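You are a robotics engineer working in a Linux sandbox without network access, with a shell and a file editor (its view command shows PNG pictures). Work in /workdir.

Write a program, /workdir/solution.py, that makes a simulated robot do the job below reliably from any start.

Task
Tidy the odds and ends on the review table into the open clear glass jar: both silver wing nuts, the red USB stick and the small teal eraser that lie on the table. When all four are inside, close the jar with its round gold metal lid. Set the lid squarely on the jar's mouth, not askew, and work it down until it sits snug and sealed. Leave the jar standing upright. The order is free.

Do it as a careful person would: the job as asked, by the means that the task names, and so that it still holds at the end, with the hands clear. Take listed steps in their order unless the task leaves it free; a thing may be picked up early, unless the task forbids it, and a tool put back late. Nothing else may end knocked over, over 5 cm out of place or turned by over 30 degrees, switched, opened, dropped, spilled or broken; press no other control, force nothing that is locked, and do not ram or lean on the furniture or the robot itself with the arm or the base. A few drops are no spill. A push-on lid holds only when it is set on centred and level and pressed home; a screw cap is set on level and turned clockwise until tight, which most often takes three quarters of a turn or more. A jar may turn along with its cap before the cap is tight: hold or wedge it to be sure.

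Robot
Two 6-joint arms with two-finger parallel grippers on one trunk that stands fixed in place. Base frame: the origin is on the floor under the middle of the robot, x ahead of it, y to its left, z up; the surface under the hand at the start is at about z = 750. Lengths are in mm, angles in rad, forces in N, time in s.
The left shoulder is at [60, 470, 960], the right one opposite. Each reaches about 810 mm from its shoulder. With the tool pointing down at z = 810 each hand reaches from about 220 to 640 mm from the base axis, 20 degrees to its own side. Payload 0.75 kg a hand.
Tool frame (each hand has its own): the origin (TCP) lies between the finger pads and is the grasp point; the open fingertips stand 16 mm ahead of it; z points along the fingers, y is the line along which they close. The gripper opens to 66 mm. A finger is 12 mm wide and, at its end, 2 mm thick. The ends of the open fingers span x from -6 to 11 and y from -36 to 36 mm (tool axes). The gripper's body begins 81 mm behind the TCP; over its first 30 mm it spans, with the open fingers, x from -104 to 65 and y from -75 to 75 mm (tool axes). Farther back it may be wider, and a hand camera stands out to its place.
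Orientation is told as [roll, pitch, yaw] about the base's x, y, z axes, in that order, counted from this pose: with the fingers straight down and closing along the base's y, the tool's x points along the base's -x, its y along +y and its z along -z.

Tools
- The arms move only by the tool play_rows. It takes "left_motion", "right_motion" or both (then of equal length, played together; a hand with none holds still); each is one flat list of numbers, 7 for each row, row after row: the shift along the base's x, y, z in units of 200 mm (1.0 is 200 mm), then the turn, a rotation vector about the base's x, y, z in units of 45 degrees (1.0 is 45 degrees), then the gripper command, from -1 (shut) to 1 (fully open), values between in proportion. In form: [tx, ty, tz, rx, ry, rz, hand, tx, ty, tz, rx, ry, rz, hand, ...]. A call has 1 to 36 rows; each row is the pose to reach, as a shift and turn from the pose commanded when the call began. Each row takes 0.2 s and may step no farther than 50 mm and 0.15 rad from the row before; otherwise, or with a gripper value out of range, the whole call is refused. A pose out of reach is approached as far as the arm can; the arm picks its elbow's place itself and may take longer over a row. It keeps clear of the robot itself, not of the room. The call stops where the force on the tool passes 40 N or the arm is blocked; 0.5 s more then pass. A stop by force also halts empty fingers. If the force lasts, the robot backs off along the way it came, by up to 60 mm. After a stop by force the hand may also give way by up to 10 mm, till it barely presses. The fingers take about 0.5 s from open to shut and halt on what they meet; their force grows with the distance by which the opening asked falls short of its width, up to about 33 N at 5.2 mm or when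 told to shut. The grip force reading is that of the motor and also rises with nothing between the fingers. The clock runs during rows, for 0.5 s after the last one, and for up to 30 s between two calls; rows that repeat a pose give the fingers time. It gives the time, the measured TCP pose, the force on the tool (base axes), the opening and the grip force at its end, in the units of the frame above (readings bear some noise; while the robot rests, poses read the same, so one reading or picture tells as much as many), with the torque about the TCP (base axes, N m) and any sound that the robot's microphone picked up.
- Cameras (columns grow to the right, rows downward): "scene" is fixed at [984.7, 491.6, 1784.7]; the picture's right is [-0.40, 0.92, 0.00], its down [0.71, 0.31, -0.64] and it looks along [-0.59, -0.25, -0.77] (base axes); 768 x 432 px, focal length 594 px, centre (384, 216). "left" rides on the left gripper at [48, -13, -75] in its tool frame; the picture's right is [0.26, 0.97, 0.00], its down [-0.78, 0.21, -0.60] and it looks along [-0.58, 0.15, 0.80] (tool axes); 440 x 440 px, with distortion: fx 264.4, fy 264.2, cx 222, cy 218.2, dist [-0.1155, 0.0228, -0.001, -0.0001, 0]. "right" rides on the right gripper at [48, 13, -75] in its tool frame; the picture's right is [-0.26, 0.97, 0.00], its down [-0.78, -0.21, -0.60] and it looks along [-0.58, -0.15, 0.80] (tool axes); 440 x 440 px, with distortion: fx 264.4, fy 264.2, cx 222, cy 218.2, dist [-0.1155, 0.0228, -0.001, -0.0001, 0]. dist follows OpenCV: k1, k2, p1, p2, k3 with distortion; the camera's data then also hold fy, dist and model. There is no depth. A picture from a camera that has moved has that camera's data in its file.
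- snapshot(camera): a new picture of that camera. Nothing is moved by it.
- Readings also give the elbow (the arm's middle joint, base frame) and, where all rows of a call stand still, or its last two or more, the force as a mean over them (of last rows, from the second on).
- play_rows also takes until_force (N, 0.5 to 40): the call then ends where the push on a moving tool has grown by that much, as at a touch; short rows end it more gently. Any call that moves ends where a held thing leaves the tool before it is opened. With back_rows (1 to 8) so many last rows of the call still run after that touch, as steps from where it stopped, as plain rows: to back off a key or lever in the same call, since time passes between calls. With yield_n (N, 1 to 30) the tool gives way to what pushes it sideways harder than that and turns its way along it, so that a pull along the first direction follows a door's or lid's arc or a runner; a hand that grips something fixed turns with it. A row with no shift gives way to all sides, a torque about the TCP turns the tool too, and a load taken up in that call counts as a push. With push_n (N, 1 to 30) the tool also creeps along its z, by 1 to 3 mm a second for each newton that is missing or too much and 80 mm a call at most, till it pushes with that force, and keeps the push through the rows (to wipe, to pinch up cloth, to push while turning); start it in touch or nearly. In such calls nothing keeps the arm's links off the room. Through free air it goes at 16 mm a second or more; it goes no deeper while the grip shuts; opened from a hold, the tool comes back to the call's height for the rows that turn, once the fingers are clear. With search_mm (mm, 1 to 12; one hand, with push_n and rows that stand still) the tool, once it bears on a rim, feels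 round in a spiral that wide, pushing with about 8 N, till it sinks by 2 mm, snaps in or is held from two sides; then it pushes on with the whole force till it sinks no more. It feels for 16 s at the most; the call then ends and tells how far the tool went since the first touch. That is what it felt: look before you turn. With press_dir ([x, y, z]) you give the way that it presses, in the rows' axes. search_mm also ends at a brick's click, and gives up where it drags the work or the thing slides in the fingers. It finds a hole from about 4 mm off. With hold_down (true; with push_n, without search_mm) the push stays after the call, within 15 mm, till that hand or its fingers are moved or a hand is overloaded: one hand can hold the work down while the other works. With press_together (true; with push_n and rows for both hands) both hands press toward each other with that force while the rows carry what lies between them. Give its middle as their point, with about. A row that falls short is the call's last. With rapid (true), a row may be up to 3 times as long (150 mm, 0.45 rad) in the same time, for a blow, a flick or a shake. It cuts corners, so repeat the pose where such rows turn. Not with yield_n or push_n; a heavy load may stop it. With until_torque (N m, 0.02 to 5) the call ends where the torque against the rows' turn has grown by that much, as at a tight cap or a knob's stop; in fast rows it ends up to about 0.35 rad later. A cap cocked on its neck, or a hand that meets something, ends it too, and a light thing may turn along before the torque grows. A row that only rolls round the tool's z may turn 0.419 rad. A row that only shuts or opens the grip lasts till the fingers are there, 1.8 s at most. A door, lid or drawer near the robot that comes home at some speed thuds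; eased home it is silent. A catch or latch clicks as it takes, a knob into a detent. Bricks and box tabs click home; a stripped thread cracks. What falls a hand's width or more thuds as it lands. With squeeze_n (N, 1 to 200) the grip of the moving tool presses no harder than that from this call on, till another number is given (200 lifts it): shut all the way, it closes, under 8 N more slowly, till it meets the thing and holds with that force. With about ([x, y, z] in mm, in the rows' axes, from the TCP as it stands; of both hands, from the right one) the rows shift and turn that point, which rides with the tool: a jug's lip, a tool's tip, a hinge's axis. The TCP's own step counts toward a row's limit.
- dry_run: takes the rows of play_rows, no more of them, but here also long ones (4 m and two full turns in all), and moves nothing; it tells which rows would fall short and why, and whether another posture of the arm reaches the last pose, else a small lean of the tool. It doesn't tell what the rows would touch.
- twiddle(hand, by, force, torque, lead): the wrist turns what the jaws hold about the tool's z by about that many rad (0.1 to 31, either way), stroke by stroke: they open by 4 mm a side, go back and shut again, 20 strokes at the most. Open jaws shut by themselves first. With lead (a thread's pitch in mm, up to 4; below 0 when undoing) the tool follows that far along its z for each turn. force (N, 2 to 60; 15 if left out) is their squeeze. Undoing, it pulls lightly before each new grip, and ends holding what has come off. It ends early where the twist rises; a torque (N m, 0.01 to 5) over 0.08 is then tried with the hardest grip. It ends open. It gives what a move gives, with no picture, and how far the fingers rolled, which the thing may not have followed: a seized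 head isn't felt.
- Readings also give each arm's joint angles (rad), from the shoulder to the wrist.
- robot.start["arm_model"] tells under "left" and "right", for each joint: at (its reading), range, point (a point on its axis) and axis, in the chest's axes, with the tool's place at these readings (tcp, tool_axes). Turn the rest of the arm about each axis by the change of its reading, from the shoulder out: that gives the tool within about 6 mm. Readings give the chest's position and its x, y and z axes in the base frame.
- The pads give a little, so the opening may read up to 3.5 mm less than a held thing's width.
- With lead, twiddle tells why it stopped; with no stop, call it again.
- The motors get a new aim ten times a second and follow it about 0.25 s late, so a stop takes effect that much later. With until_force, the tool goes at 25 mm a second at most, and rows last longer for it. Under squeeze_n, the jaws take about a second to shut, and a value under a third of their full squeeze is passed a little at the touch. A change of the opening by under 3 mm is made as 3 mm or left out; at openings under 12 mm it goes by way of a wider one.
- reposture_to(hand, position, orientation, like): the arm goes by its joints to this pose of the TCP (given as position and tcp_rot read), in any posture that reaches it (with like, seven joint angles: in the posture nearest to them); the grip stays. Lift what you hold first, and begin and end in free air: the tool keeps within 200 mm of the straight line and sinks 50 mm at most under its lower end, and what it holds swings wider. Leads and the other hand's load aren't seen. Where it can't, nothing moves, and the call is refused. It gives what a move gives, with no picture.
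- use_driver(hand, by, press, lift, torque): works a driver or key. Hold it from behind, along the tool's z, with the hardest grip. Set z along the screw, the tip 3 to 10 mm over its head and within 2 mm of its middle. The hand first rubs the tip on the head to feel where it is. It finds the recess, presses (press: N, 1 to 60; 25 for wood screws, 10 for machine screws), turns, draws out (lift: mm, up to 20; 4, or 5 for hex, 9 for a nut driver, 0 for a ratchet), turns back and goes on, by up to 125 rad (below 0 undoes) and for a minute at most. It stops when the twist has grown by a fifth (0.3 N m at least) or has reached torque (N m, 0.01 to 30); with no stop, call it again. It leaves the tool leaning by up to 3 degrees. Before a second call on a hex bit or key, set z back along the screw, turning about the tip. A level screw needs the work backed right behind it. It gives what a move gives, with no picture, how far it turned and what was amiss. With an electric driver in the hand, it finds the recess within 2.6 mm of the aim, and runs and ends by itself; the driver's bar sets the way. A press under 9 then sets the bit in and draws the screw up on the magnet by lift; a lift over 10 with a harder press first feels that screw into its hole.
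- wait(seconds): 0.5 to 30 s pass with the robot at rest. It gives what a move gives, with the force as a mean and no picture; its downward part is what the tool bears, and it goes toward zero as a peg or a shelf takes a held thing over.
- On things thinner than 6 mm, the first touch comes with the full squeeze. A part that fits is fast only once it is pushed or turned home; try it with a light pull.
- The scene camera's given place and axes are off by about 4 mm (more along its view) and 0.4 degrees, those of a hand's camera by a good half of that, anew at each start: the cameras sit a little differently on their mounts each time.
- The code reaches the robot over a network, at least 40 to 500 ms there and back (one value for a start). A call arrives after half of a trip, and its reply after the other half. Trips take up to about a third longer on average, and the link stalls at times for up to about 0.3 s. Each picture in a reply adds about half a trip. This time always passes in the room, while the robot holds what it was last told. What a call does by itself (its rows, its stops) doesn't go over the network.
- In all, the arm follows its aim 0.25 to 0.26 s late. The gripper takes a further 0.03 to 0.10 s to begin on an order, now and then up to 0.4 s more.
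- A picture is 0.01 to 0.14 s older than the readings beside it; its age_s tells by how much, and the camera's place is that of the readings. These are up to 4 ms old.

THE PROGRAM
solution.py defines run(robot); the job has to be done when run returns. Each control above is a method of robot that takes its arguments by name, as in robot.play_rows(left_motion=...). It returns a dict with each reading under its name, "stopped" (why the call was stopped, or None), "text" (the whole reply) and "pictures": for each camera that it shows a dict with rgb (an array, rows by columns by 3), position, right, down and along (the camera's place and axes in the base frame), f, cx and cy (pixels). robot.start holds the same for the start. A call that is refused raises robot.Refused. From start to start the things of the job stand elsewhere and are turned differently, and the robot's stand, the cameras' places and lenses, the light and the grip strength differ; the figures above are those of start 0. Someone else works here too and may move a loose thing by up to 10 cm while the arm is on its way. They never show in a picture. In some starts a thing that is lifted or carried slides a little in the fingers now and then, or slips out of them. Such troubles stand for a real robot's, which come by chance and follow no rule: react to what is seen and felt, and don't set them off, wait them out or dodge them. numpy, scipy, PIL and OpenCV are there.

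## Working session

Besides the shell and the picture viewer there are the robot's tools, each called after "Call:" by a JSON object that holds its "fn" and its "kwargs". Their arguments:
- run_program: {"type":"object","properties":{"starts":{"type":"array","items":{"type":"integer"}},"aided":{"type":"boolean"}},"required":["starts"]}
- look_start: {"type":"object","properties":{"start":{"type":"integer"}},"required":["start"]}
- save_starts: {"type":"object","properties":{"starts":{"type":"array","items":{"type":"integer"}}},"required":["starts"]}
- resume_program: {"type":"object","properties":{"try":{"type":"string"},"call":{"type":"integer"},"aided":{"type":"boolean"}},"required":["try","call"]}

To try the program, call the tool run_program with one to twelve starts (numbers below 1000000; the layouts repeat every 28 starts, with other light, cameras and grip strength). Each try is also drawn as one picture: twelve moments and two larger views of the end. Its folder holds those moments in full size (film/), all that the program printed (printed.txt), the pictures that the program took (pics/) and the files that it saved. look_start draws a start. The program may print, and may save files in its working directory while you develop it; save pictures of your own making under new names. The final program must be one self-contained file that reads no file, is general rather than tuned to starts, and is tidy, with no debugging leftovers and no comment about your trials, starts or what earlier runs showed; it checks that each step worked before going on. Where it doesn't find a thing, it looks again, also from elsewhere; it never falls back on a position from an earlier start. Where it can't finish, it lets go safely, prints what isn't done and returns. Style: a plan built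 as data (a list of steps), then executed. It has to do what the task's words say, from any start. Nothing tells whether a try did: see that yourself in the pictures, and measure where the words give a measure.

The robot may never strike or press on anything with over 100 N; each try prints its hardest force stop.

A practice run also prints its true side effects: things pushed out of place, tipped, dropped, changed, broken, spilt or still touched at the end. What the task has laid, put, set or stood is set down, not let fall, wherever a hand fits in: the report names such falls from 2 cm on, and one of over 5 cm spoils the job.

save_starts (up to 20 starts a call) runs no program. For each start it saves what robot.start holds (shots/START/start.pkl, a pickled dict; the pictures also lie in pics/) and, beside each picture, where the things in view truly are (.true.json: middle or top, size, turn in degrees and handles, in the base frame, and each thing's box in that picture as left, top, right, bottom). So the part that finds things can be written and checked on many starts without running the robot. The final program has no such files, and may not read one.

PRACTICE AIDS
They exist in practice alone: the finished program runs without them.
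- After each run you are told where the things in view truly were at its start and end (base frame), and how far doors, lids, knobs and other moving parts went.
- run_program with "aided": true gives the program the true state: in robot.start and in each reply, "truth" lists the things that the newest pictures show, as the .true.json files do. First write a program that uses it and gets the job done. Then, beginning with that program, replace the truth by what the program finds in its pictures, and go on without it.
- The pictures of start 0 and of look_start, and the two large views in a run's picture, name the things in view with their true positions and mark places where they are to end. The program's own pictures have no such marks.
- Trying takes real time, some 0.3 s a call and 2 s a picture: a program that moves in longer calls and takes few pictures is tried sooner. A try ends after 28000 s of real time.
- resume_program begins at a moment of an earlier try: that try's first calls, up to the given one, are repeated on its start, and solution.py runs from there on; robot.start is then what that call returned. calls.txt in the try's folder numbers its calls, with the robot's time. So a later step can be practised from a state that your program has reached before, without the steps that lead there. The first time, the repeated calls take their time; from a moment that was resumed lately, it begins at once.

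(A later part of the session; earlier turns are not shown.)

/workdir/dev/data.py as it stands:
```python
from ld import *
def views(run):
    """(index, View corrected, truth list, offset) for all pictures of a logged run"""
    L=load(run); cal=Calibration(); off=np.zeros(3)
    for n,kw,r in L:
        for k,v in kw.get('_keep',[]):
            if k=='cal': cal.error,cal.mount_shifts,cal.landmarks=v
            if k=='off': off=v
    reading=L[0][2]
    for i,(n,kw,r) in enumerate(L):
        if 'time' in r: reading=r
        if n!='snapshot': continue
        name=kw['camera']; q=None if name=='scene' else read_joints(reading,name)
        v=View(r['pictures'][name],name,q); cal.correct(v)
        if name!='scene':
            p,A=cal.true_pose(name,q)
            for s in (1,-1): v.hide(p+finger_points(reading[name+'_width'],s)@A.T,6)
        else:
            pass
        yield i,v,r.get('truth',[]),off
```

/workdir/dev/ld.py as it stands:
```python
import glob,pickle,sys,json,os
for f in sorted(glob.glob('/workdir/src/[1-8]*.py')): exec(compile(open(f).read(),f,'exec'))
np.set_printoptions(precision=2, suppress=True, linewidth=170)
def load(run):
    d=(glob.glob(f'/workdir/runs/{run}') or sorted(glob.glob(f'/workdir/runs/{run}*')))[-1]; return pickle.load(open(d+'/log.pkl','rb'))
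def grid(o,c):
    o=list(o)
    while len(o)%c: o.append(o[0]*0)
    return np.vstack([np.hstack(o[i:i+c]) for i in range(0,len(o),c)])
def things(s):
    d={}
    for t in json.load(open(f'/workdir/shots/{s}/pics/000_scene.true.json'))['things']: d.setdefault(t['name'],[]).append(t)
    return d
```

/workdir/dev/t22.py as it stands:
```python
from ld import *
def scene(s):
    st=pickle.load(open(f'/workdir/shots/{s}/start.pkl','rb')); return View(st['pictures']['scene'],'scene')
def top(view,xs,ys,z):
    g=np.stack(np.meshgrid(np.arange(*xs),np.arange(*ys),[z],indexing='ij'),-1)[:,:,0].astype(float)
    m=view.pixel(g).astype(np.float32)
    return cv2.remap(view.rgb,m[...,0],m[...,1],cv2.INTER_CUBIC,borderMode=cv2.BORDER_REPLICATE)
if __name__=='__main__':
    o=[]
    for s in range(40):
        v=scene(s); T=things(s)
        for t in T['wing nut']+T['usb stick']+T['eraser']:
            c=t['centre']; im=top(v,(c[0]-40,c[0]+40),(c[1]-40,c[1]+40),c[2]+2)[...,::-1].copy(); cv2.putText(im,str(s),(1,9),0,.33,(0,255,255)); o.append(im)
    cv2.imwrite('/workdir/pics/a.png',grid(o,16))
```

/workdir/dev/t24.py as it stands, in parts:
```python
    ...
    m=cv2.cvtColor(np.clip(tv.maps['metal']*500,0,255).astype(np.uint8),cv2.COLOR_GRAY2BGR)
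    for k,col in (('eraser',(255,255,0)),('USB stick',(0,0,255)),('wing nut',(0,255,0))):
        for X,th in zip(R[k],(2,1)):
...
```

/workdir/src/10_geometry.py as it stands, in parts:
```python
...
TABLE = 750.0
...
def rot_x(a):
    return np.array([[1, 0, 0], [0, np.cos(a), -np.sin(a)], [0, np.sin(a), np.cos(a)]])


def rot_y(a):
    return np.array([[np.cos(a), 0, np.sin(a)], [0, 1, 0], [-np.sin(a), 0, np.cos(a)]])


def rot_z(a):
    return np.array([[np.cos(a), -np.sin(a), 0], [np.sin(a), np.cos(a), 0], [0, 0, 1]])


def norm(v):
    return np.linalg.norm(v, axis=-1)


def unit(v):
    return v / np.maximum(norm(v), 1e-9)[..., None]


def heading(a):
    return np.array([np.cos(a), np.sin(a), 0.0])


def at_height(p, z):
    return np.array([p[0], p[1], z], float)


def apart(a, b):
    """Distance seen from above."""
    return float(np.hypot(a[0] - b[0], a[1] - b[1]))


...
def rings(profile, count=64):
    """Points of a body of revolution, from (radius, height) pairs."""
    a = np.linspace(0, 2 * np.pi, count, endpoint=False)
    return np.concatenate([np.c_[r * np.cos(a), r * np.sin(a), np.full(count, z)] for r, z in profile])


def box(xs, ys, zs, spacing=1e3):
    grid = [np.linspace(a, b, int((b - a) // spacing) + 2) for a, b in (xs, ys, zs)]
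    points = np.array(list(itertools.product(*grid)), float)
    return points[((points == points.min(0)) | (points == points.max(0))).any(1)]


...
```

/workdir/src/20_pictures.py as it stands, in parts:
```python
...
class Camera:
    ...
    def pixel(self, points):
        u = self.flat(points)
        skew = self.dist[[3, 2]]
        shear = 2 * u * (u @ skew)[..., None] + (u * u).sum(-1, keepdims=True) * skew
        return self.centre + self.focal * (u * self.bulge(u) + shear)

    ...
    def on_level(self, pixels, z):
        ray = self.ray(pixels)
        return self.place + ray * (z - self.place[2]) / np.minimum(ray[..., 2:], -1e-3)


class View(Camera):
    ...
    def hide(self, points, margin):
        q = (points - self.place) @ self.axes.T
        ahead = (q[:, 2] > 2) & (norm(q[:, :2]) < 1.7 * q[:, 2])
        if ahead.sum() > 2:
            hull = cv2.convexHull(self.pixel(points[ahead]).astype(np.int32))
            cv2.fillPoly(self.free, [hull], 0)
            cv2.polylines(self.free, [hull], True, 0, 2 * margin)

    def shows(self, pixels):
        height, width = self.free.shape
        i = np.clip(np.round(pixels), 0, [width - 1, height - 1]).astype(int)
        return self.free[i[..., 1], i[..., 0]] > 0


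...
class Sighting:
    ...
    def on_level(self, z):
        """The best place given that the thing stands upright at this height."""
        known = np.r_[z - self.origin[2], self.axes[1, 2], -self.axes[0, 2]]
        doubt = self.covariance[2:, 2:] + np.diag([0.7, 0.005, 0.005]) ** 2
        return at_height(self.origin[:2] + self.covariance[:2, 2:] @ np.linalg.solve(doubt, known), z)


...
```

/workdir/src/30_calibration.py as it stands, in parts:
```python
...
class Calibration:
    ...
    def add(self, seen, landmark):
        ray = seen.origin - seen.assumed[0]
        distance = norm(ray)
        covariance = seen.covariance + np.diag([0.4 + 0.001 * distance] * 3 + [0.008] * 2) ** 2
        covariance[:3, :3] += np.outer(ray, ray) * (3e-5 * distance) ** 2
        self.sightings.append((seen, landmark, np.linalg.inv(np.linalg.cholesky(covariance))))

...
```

View /workdir/pics/a.png

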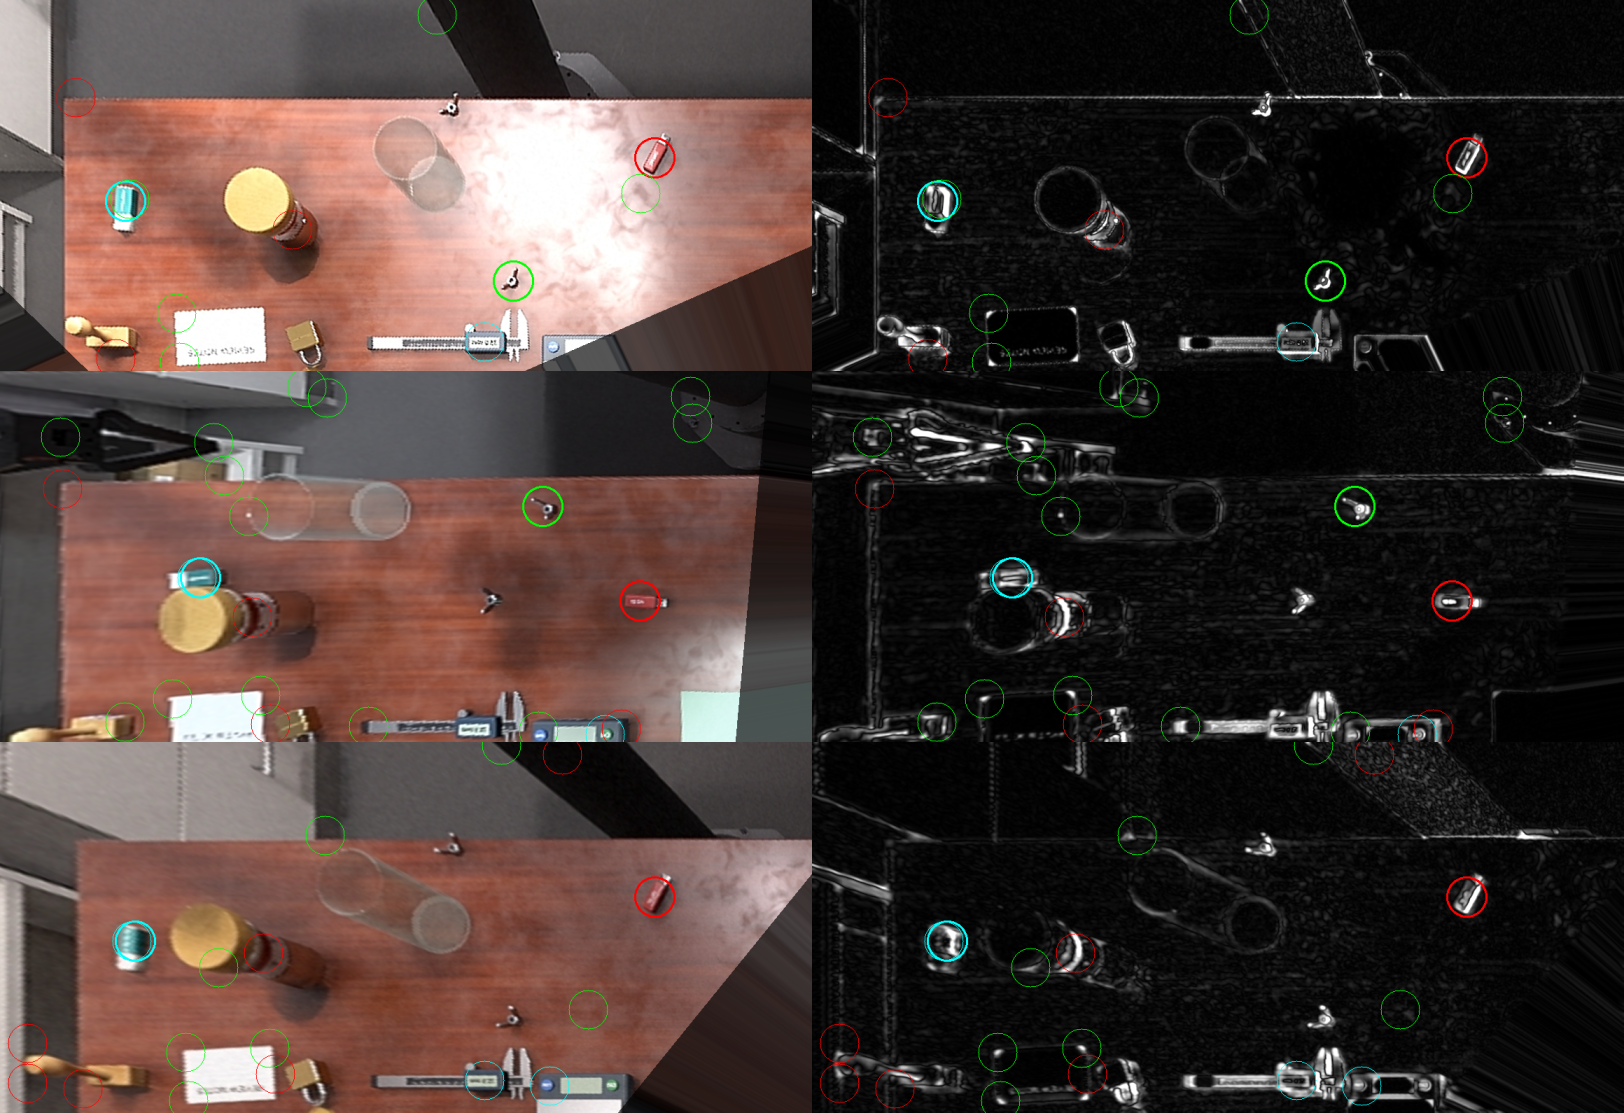

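```bash
cd /workdir; cat > src/25_things.py <<'E'
# ---------------------------------------------------------------- small things

def block(length, width, height):
    """Points (x, y, z, weight) of a coloured block."""
    points = box((-length / 2, length / 2), (-width / 2, width / 2), (0, height), spacing=0.8)
    return np.c_[points, np.ones(len(points))]


def wing_nut(upright):
    """Points (x, y, z, weight) of a wing nut. What faces up looks grey; the sides mirror the table."""
    a, r, y = (g.ravel() for g in np.meshgrid(np.linspace(0, 2 * np.pi, 80), np.linspace(0, 1, 12), (-1.2, 0, 1.2)))
    wing = np.c_[9.5 * r * np.cos(a), y, 4.5 * r * np.sin(a)] @ rot_y(-0.7).T + [11.5, 0, 12]
    ridge = (r > 0.85) & (np.sin(a + 0.3) > 0)
    boss = rings([(6, z) for z in np.arange(0, 10, 0.7)] + [(radius, 10) for radius in np.arange(0, 6.1, 0.7)])
    points = np.r_[wing, wing * [-1, 1, 1], boss]
    if upright:
        return np.c_[points, np.where(np.r_[ridge, ridge, boss[:, 2] == 10], 1, 0.45)]
    return np.c_[(points - [0, 0, 7]) @ rot_x(np.pi / 2).T + [0, 0, 5], np.ones(len(points))]


@dataclass(frozen=True)
class Kind:
    """A sort of small thing: how it looks and how it may be gripped.

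    `shapes` are what stands out in the map named `colour`, for each way that the thing can rest.
    `tail` is the length of its uncoloured end. `twists` and `shifts` are allowed errors of a grasp.
    """
    name: str
    size: tuple
    colour: str
    faintest: float
    shapes: tuple = field(compare=False)
    tail: float
    twists: tuple
    shifts: tuple

    @property
    def opening(self):
        return self.size[1] + 20


ERASER = Kind("eraser", (62, 22, 12), "teal", 0.04, (block(38, 22, 12), block(38, 12, 22)), 24,
              (0, 0.3, -0.3), (0, 10, -10, 19, -19))
USB_STICK = Kind("USB stick", (58, 18, 9), "red", 0.2, (block(44, 17, 9),), 14, (0, 0.3, -0.3), (-3, -13, 5))
WING_NUT = Kind("wing nut", (38, 14, 19), "metal", 0.1, (wing_nut(True), wing_nut(False)), 0,
                (0, 0.3, -0.3, 0.6, -0.6), (0,))


@dataclass
class Thing:
    """A small thing on the table; its yaw points to its uncoloured end."""
    kind: Kind
    place: np.ndarray
    yaw: float
    score: float = 0.0

    def corners(self):
        length, width, height = self.kind.size
        return self.place + box((-length / 2, length / 2), (-width / 2, width / 2), (0, height)) @ rot_z(self.yaw).T


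class TopView:
    """A picture laid out on the table, one cell to the millimetre, with maps of what isn't wood."""
    HALF, PLAY = 36, 10

    def __init__(self, view, low, high):
        margin = self.HALF + self.PLAY
        self.eye, self.low = view.place, np.array(low[:2], float) - margin
        x, y = np.meshgrid(*(np.arange(a, b + margin) for a, b in zip(self.low, high)), indexing="ij")
        points = np.stack([x, y, np.full_like(x, TABLE)], -1)
        pixels = view.pixel(points).astype(np.float32)
        self.free = view.shows(pixels) & (unit(points - self.eye) @ view.axes[2] > 0.55)
        rgb = cv2.remap(view.rgb, pixels[..., 0], pixels[..., 1], cv2.INTER_CUBIC, borderMode=cv2.BORDER_REPLICATE)
        tone, near, ground = (self.tones(cv2.medianBlur(rgb, k)) for k in (1, 25, 75))
        metal = np.hypot(0.6 * (tone - near)[..., 0], (tone - near)[..., 1])
        maps = {"teal": -tone[..., 1], "red": (tone - ground) @ np.float32([0, 1, -2]), "metal": metal,
                "pale": metal + (ground - tone)[..., 1]}
        self.maps = {name: np.maximum(image, 0) * self.free for name, image in maps.items()}
        self.rgb, self.tone, self.ground = rgb, tone, ground

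    @staticmethod
    def tones(rgb):
        """Lightness, red against green, and green against blue."""
        r, g, b = np.log(cv2.GaussianBlur(rgb.astype(np.float32), (0, 0), 0.9) + 15).transpose(2, 0, 1)
        return np.stack([(r + g + b) / 3, r - g, g - b], -1)

    def cells(self, points):
        scale = (self.eye[2] - TABLE) / (self.eye[2] - points[..., 2:])
        return self.eye[:2] + (points - self.eye)[..., :2] * scale - self.low

    def sample(self, image, points):
        i = np.clip(np.round(self.cells(points)), 0, np.array(self.free.shape) - 1).astype(int)
        return image[i[:, 0], i[:, 1]]

    def match(self, image, peak, shape, yaw):
        """How well a shape at this yaw fits the map near a peak, and where."""
        z = shape[:, 2].max() / 2
        shrink = (self.eye[2] - TABLE - z) / (self.eye[2] - TABLE)
        guess = at_height(self.eye[:2] + (peak + self.low - self.eye[:2]) * shrink, TABLE)
        cells = np.round(self.cells(guess + shape[:, :3] @ rot_z(yaw).T) - peak).astype(int)
        pattern = np.zeros((2 * self.HALF + 1,) * 2, np.float32)
        order = np.argsort(shape[:, 3])
        pattern[tuple(np.clip(cells[order] + self.HALF, 0, 2 * self.HALF).T)] = shape[order, 3]
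        pattern = cv2.GaussianBlur(cv2.morphologyEx(pattern, cv2.MORPH_CLOSE, np.ones((3, 3))), (0, 0), 1.3)
        reach = self.HALF + self.PLAY
        window = image[peak[0] - reach:peak[0] + reach + 1, peak[1] - reach:peak[1] + reach + 1]
        scores = cv2.matchTemplate(window, pattern, cv2.TM_CCOEFF_NORMED)
        shift = np.array(np.unravel_index(scores.argmax(), scores.shape)) - self.PLAY
        return float(scores.max()), guess + at_height(shift * shrink, 0), yaw, shape

    def things(self, kind):
        """The things of this kind in the picture, likeliest first."""
        image, margin, found = self.maps[kind.colour], self.HALF + self.PLAY, []
        peaks = np.pad(cv2.GaussianBlur(image, (0, 0), 5)[margin:-margin, margin:-margin], margin)
        for _ in range(40):
            peak = np.array(np.unravel_index(peaks.argmax(), peaks.shape))
            strength = peaks.max()
            if strength < kind.faintest:
                break
            cv2.circle(peaks, peak[::-1].tolist(), 28, 0, -1)
            around = np.round(peak + rings([(38, 0), (44, 0)])[:, :2]).astype(int)
            if image[tuple(around.T)].mean() > 0.3 * strength:
                continue
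            _, _, yaw, shape = max((self.match(image, peak, shape, yaw) for shape in kind.shapes
                                    for yaw in np.radians(np.arange(0, 360, 24))), key=lambda m: m[0])
            score, place, yaw, _ = max((self.match(image, peak, shape, yaw + d)
                                        for d in np.radians(np.arange(-12, 13, 3))), key=lambda m: m[0])
            if kind.tail:
                tail = block(kind.tail - 8, 8, 1)[:, :3] + [kind.size[0] / 2 + 1, 0, 0.7 * kind.size[2]]
                ends = [self.sample(self.maps["pale"], place + tail @ rot_z(a).T).mean() for a in (yaw, yaw + np.pi)]
                yaw += np.pi * np.argmax(ends)
                place = place + kind.tail / 2 * heading(yaw)
            thing = Thing(kind, place, yaw, score)
            thing.info = dict(strength=strength, ring=image[tuple(around.T)].mean() / strength, shape=[shape is s for s in kind.shapes].index(True),
                              free=self.sample(self.free, thing.corners()).mean(), ends=sorted(ends) if kind.tail else [0, 0],
                              ground=self.ground[tuple(peak)], tone=self.tone[tuple(peak)])
            found.append(thing)
        return sorted(found, key=lambda thing: -thing.score)


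E
cd dev; cat > t23.py <<'E'
from t22 import *
import time
R={k.name:([],[]) for k in (ERASER,USB_STICK,WING_NUT)}
t0=time.time()
for s in range(40):
    v=scene(s); T=things(s); tv=TopView(v,(200.,-560.),(690.,560.))
    for k in (ERASER,USB_STICK,WING_NUT):
        F=tv.things(k); used=set()
        for t in T[k.name.lower()]:
            c=[i for i,f in enumerate(F) if apart(f.place,t['centre'])<38]
            if not c: print('MISS',s,k.name,t['centre']); continue
            f=F[c[0]]; used.add(c[0]); R[k.name][0].append((s,dict(f.info,score=f.score,place=f.place,dyaw=(np.degrees(f.yaw)-t['yaw']+45)%(360 if k.tail else 180)-45)))
        R[k.name][1].extend((s,dict(f.info,score=f.score,place=f.place,dyaw=0)) for i,f in enumerate(F) if i not in used)
print(time.time()-t0)
pickle.dump(R,open('/tmp/R.pkl','wb'))
for k,(P,N) in R.items():
    print(k,len(P),len(N))
    for key in ('score','strength','ring','shape','dyaw'):
        print('  ',key,*[np.round(np.percentile([f[key] for s,f in X],[0,5,50,95,100],axis=0).T,2).tolist() for X in (P,N) if X])
    for s,f in sorted(P,key=lambda x:x[1]['score'])[:4]: print('   P',s,round(f['score'],2),f['place'][:2],round(f['strength'],2))
    for s,f in sorted(N,key=lambda x:-x[1]['score'])[:8]: print('   N',s,round(f['score'],2),f['place'][:2],round(f['strength'],2),f['shape'],f['ground'],f['tone'])
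E
python3 t23.py
```

```text
61.69650602340698
eraser 40 168
   score [0.71, 0.75, 0.82, 0.89, 0.95] [0.38, 0.46, 0.63, 0.78, 0.85]
   strength [0.07, 0.21, 0.43, 0.62, 0.67] [0.04, 0.04, 0.09, 0.23, 0.31]
   ring [0.0, 0.0, 0.0, 0.0, 0.0] [0.0, 0.0, 0.09, 0.26, 0.3]
   shape [0.0, 0.0, 0.0, 1.0, 1.0] [0.0, 0.0, 0.0, 1.0, 1.0]
   dyaw [-10.0, -8.05, 0.0, 22.15, 182.0] [0.0, 0.0, 0.0, 0.0, 0.0]
   P 28 0.71 [ 484.89 -399.89] 0.62
   P 34 0.73 [ 506.01 -354.05] 0.52
   P 6 0.75 [ 501.17 -358.94] 0.57
   P 13 0.76 [ 397.12 -308.85] 0.52
   N 19 0.85 [649.89 465.  ] 0.09 0 [4.85 0.31 0.12] [ 5.41 -0.09  0.1 ]
   N 30 0.84 [642.22 427.67] 0.06 1 [4.98 0.32 0.06] [ 5.57 -0.06  0.  ]
   N 38 0.83 [682.79 218.06] 0.09 0 [5.59 0.   0.  ] [ 5.46 -0.13 -0.12]
   N 36 0.82 [629.66 222.86] 0.18 1 [ 5.14  0.1  -0.09] [ 5.44 -0.13 -0.08]
   N 13 0.79 [605.9  464.58] 0.12 1 [5.02 0.2  0.03] [ 5.4  -0.12  0.04]
   N 11 0.79 [555.09 445.79] 0.05 0 [ 5.58 -0.05  0.  ] [ 5.57 -0.06  0.01]
   N 36 0.78 [629.4  281.83] 0.31 1 [ 4.64  0.19 -0.07] [ 5.21 -0.23  0.09]
   N 9 0.78 [702.45 214.19] 0.23 0 [ 4.73  0.18 -0.03] [ 5.16 -0.28 -0.33]
USB stick 40 148
   score [0.68, 0.76, 0.86, 0.92, 0.93] [0.4, 0.51, 0.71, 0.85, 0.89]
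   strength [0.27, 0.28, 0.41, 0.64, 0.65] [0.2, 0.21, 0.31, 0.52, 1.0]
   ring [0.0, 0.01, 0.02, 0.06, 0.06] [0.01, 0.02, 0.09, 0.22, 0.25]
   shape [0.0, 0.0, 0.0, 0.0, 0.0] [0.0, 0.0, 0.0, 0.0, 0.0]
   dyaw [-2.0, -2.0, 0.0, 3.0, 4.0] [0.0, 0.0, 0.0, 0.0, 0.0]
   P 3 0.68 [360.49 345.16] 0.28
   P 25 0.74 [346.74 245.55] 0.37
   P 13 0.76 [337.09 379.34] 0.42
   P 28 0.78 [404.8  354.25] 0.42
   N 11 0.89 [443.14 294.5 ] 0.41 0 [4.65 0.5  0.18] [4.97 0.76 0.07]
   N 39 0.88 [438.01 308.03] 0.45 0 [4.64 0.52 0.17] [4.99 0.72 0.03]
   N 31 0.88 [478.83 -72.35] 0.24 0 [5.27 0.13 0.2 ] [5.29 0.1  0.03]
   N 32 0.88 [362.82 321.12] 0.45 0 [4.43 0.55 0.17] [ 4.76  0.82 -0.03]
   N 7 0.87 [304.92 321.72] 0.43 0 [4.61 0.59 0.15] [4.91 0.84 0.01]
   N 31 0.87 [576.52 486.49] 0.27 0 [ 5.29 -0.1   0.08] [5.29 0.06 0.03]
   N 20 0.85 [ 305.69 -499.83] 0.25 0 [4.48 0.03 0.03] [4.67 0.37 0.07]
   N 22 0.85 [591.95 271.85] 0.34 0 [ 5.19  0.08 -0.05] [ 5.04  0.41 -0.05]
wing nut 80 1002
   score [0.69, 0.71, 0.8, 0.88, 0.94] [0.33, 0.42, 0.57, 0.72, 0.85]
   strength [0.16, 0.18, 0.33, 0.42, 0.49] [0.1, 0.13, 0.24, 0.4, 0.58]
   ring [0.03, 0.04, 0.06, 0.1, 0.15] [0.03, 0.08, 0.18, 0.29, 0.3]
   shape [0.0, 0.0, 0.0, 1.0, 1.0] [0.0, 0.0, 1.0, 1.0, 1.0]
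   dyaw [-23.0, -8.05, -0.5, 7.05, 8.0] [0.0, 0.0, 0.0, 0.0, 0.0]
   P 34 0.69 [415.13 300.45] 0.21
   P 38 0.69 [506.83 127.49] 0.25
   P 23 0.7 [333.71  91.77] 0.28
   P 20 0.71 [516.52  90.51] 0.16
   N 18 0.85 [421.8  -15.79] 0.11 0 [ 5.54  0.01 -0.  ] [5.05 0.13 0.05]
   N 10 0.82 [335.1 490.1] 0.29 0 [ 4.06  0.05 -0.04] [ 3.17  0.21 -0.03]
   N 9 0.81 [324.46 275.2 ] 0.38 0 [4.32 0.06 0.05] [ 3.03  0.31 -0.01]
   N 24 0.81 [ 413.54 -210.1 ] 0.32 0 [5.28 0.18 0.05] [4.21 0.35 0.41]
   N 16 0.81 [219.42 -70.61] 0.36 0 [4.56 0.05 0.  ] [3.72 0.64 0.31]
   N 34 0.79 [ 384.58 -497.78] 0.24 0 [ 4.68  0.1  -0.03] [ 5.28  0.02 -0.03]
   N 9 0.78 [676.94 -61.47] 0.45 0 [4.65 0.52 0.22] [ 4.3   0.01 -0.05]
   N 35 0.77 [638.96 -54.35] 0.28 0 [4.9  0.32 0.06] [ 5.54 -0.   -0.01]
```

```bash
cd /workdir; python3 - <<'E'
s=open('src/25_things.py').read()
s=s.replace('''        maps = {"teal": -tone[..., 1], "red": (tone - ground) @ np.float32([0, 1, -2]), "metal": metal,
                "pale": metal + (ground - tone)[..., 1]}''','''        maps = {"teal": -tone[..., 1] - np.abs(tone[..., 2] + 0.02) / 2,
                "red": np.minimum((tone - ground) @ np.float32([0, 1, -2]), tone[..., 1] - 0.15 - np.abs(tone[..., 2])),
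                "metal": metal, "pale": metal + (ground - tone)[..., 1]}''')
s=s.replace("if image[tuple(around.T)].mean() > 0.3 * strength:","if image[tuple(around.T)].mean() > 0.22 * strength:")
s=s.replace('''        return sorted(found, key=lambda thing: -thing.score)
''','''        found.sort(key=lambda thing: -thing.score)
        return [a for k, a in enumerate(found) if all(apart(a.place, b.place) > 20 for b in found[:k])]
''')
s=s.replace('"red", 0.2,','"red", 0.12,').replace('"teal", 0.04,','"teal", 0.03,')
open('src/25_things.py','w').write(s)
E
cd dev; cat > t25.py <<'E'
from data import *
import time
R={k.name:([],[]) for k in (ERASER,USB_STICK,WING_NUT)}
for run in ('010_start16','010_start23','010_start14','010_start5','008_start2'):
    for i,v,T,off in views(run):
        if v.name=='scene': continue
        jar=[t for t in T if t['name']=='glass storage jar']
        if jar: v.hide(at_height(jar[0]['centre'],TABLE)+off+rings([(42,0),(42,45)]),2)
        c=v.on_level(np.array([222,130.]),TABLE)
        if norm(c-v.place)>330: continue
        tv=TopView(v,c-130,c+130)
        for k in (ERASER,USB_STICK,WING_NUT):
            F=tv.things(k); used=set()
            for t in T:
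                if t['name']!=k.name.lower(): continue
                tc=np.array(t['centre'])+off
                cand=[j for j,f in enumerate(F) if apart(f.place,tc)<30]
                ok=t['foot_top_z'][0]<751 and np.abs(tc-c)[:2].max()<115 and v.shows(v.pixel(Thing(k,at_height(tc,TABLE),np.radians(t['yaw'])).corners())).all()
                if not cand:
                    if ok: print('MISS',run,i,k.name,tc,norm(tc-v.place))
                    continue
                used.update(cand); f=F[cand[0]]
                if ok: R[k.name][0].append(((run[9:],i),dict(f.info,score=f.score,place=f.place,d=norm(tc-v.place),err=(f.place-tc)[:2]@rot_z(f.yaw)[:2,:2],dyaw=(np.degrees(f.yaw)-t['yaw']+45)%(360 if k.tail else 180)-45)))
            R[k.name][1].extend(((run[9:],i),dict(f.info,score=f.score,place=f.place,d=norm(f.place-v.place),dyaw=0,err=[0,0])) for j,f in enumerate(F) if j not in used)
pickle.dump(R,open('/tmp/R2.pkl','wb'))
for k,(P,N) in R.items():
    print(k,len(P),len(N))
    for key in ('score','strength','ring','shape','dyaw','err','d'):
        print('  ',key,*[np.round(np.percentile([f[key] for s,f in X],[0,5,50,95,100],axis=0).T,2).tolist() for X in (P,N) if X])
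    for s,f in sorted(P,key=lambda x:x[1]['score'])[:4]: print('   P',s,round(f['score'],2),f['place'][:2],round(f['strength'],2),f['d'],f['err'],f['dyaw'])
    for s,f in sorted(N,key=lambda x:-x[1]['score'])[:8]: print('   N',s,round(f['score'],2),f['place'][:2],round(f['strength'],2),f['shape'],f['free'],f['ground'],f['tone'])
E
(python3 t23.py > /tmp/o23.txt &) ; time python3 t25.py; cat /tmp/o23.txt
```

```text
eraser 17 28
   score [0.76, 0.8, 0.89, 0.93, 0.93] [0.22, 0.41, 0.62, 0.81, 0.85]
   strength [0.35, 0.36, 0.54, 0.7, 0.72] [0.04, 0.04, 0.11, 0.75, 0.87]
   ring [0.0, 0.0, 0.0, 0.0, 0.02] [0.0, 0.0, 0.07, 0.19, 0.22]
   shape [0.0, 0.0, 0.0, 0.2, 1.0] [0.0, 0.0, 0.5, 1.0, 1.0]
   dyaw [-3.0, -2.2, 0.0, 5.2, 10.0] [0.0, 0.0, 0.0, 0.0, 0.0]
   err [[-10.74, -5.27, 1.27, 2.38, 2.47], [-1.73, -1.31, 0.49, 2.66, 4.36]] [[0.0, 0.0, 0.0, 0.0, 0.0], [0.0, 0.0, 0.0, 0.0, 0.0]]
   d [99.52, 135.8, 205.8, 388.01, 412.43] [151.88, 155.73, 258.03, 343.17, 345.33]
   P ('16', 35) 0.76 [406.07 -81.67] 0.67 213.5400163692137 [-10.74   1.28] -1.9999999999999432
   P ('14', 29) 0.81 [ 459.58 -250.62] 0.72 412.4278146012854 [1.48 1.13] 10.0
   P ('16', 25) 0.82 [ 401.27 -131.06] 0.51 326.17871701903505 [-1.05 -0.36] 1.0
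   P ('14', 25) 0.83 [ 461.04 -251.3 ] 0.68 381.9095560507957 [ 1.59 -0.31] 3.999999999999943
   N ('5', 81) 0.85 [686.6  126.14] 0.11 0 0.5 [ 4.45 -0.05 -0.13] [ 4.55 -0.25 -0.23]
   N ('5', 60) 0.82 [382.99 391.6 ] 0.04 1 0.875 [ 5.28  0.11 -0.03] [ 5.5  -0.04 -0.02]
   N ('5', 81) 0.8 [701.98 193.39] 0.12 1 0.75 [ 4.39 -0.03 -0.12] [ 4.62 -0.2  -0.21]
   N ('16', 53) 0.79 [660.68 268.11] 0.12 0 1.0 [4.58 0.17 0.14] [ 4.95 -0.35 -0.39]
   N ('2', 60) 0.77 [696.75 225.09] 0.11 0 1.0 [ 4.86  0.33 -0.06] [ 5.25 -0.28 -0.28]
   N ('2', 64) 0.73 [695.59 196.43] 0.11 0 0.75 [4.75 0.19 0.  ] [ 5.17 -0.34 -0.39]
   N ('2', 46) 0.71 [614.32  17.52] 0.87 1 0.75 [ 4.36 -0.49 -0.04] [ 4.95 -0.91 -0.07]
   N ('5', 79) 0.69 [686.22 102.19] 0.13 0 1.0 [4.79 0.35 0.14] [ 4.76 -0.3  -0.25]
USB stick 11 105
   score [0.83, 0.85, 0.88, 0.93, 0.93] [0.35, 0.39, 0.66, 0.81, 0.85]
   strength [0.37, 0.4, 0.49, 0.6, 0.62] [0.12, 0.12, 0.15, 0.5, 0.71]
   ring [0.0, 0.01, 0.02, 0.03, 0.03] [0.0, 0.02, 0.1, 0.17, 0.21]
   shape [0.0, 0.0, 0.0, 0.0, 0.0] [0.0, 0.0, 0.0, 0.0, 0.0]
   dyaw [-3.0, -1.5, 0.0, 0.0, 0.0] [0.0, 0.0, 0.0, 0.0, 0.0]
   err [[0.52, 1.06, 2.67, 11.12, 11.38], [-3.43, -3.39, -0.1, 3.54, 3.93]] [[0.0, 0.0, 0.0, 0.0, 0.0], [0.0, 0.0, 0.0, 0.0, 0.0]]
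   d [105.48, 126.24, 150.03, 207.59, 207.95] [133.65, 165.22, 284.57, 379.87, 440.38]
   P ('14', 59) 0.83 [372.33 302.9 ] 0.51 150.0297934901795 [ 2.85 -3.43] 0.0
   P ('5', 60) 0.86 [445.16 396.38] 0.49 148.0945703327046 [ 3.21 -1.68] 0.0
   P ('2', 70) 0.87 [568.79 249.97] 0.57 105.47919980678303 [10.86  3.93] -1.4210854715202004e-14
   P ('14', 57) 0.88 [372.09 304.13] 0.5 206.1542002862075 [ 1.6  -3.35] 0.0
   N ('23', 104) 0.85 [296.66 108.27] 0.23 0 0.75 [4.56 0.17 0.22] [4.73 0.64 0.24]
   N ('2', 43) 0.84 [ 503.44 -298.88] 0.13 0 0.25 [4.85 0.35 0.18] [4.99 0.41 0.13]
   N ('2', 19) 0.83 [430.42 -81.55] 0.16 0 1.0 [4.98 0.34 0.21] [4.8  0.5  0.17]
   N ('5', 54) 0.83 [474.82 -40.46] 0.12 0 0.875 [4.84 0.29 0.16] [4.76 0.41 0.11]
   N ('16', 35) 0.83 [521.43 -18.48] 0.71 0 0.875 [4.75 0.41 0.33] [4.16 1.   0.03]
   N ('23', 34) 0.81 [ 476.12 -541.61] 0.19 0 0.75 [4.53 0.24 0.21] [4.5  0.62 0.23]
   N ('14', 8) 0.81 [ 569.41 -185.  ] 0.14 0 1.0 [4.46 0.57 0.33] [3.86 0.46 0.17]
   N ('14', 33) 0.81 [ 574.07 -199.17] 0.16 0 1.0 [4.7  0.53 0.33] [4.16 0.48 0.17]
wing nut 28 296
   score [0.66, 0.7, 0.88, 0.94, 0.95] [0.35, 0.46, 0.62, 0.76, 0.87]
   strength [0.18, 0.23, 0.28, 0.35, 0.36] [0.1, 0.11, 0.25, 0.44, 0.64]
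   ring [0.05, 0.06, 0.09, 0.14, 0.17] [0.02, 0.04, 0.13, 0.21, 0.22]
   shape [0.0, 0.0, 0.0, 0.0, 0.0] [0.0, 0.0, 0.0, 1.0, 1.0]
   dyaw [-5.0, -3.3, -1.0, 8.0, 16.0] [0.0, 0.0, 0.0, 0.0, 0.0]
   err [[-11.38, -3.94, -0.82, 0.99, 9.73], [-5.01, -3.44, -0.21, 3.13, 7.48]] [[0.0, 0.0, 0.0, 0.0, 0.0], [0.0, 0.0, 0.0, 0.0, 0.0]]
   d [139.95, 140.71, 196.18, 311.42, 326.07] [98.99, 137.78, 257.86, 376.78, 441.39]
   P ('5', 43) 0.66 [580.76  96.2 ] 0.29 326.0673219079608 [9.73 7.48] 15.999999999999972
   P ('16', 49) 0.69 [378.98 103.2 ] 0.18 264.86176639359286 [-0.93 -1.79] -1.0
   P ('23', 98) 0.71 [325.46   1.96] 0.24 139.9541444794911 [-0.83  0.01] 8.0
   P ('14', 106) 0.76 [479.52 168.21] 0.28 140.0241595004521 [-3.48 -1.3 ] -5.000000000000028
   N ('16', 109) 0.87 [421.01  -1.22] 0.26 0 0.625 [4.95 0.44 0.16] [5.47 0.01 0.01]
   N ('16', 103) 0.87 [421.38  -1.75] 0.27 0 0.625 [4.89 0.45 0.15] [5.37 0.01 0.01]
   N ('23', 83) 0.81 [328.28 144.93] 0.31 0 0.625 [4.09 0.16 0.02] [5.47 0.04 0.01]
   N ('5', 8) 0.81 [ 581.35 -196.9 ] 0.13 0 0.875 [4.99 0.47 0.27] [4.39 0.47 0.19]
   N ('23', 106) 0.8 [ 490.34 -186.75] 0.18 0 1.0 [4.98 0.48 0.2 ] [4.17 0.35 0.22]
   N ('23', 85) 0.78 [ 491.41 -187.  ] 0.19 0 0.875 [4.95 0.48 0.21] [4.1  0.31 0.11]
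   N ('16', 118) 0.78 [418.79 -59.11] 0.41 1 1.0 [4.88 0.29 0.24] [ 5.09 -0.86 -0.02]
   N ('16', 73) 0.78 [418.3  -57.33] 0.42 1 1.0 [4.91 0.29 0.24] [ 5.1  -0.89 -0.01]
real	0m26.653s
user	0m24.807s
sys	0m0.464s
```

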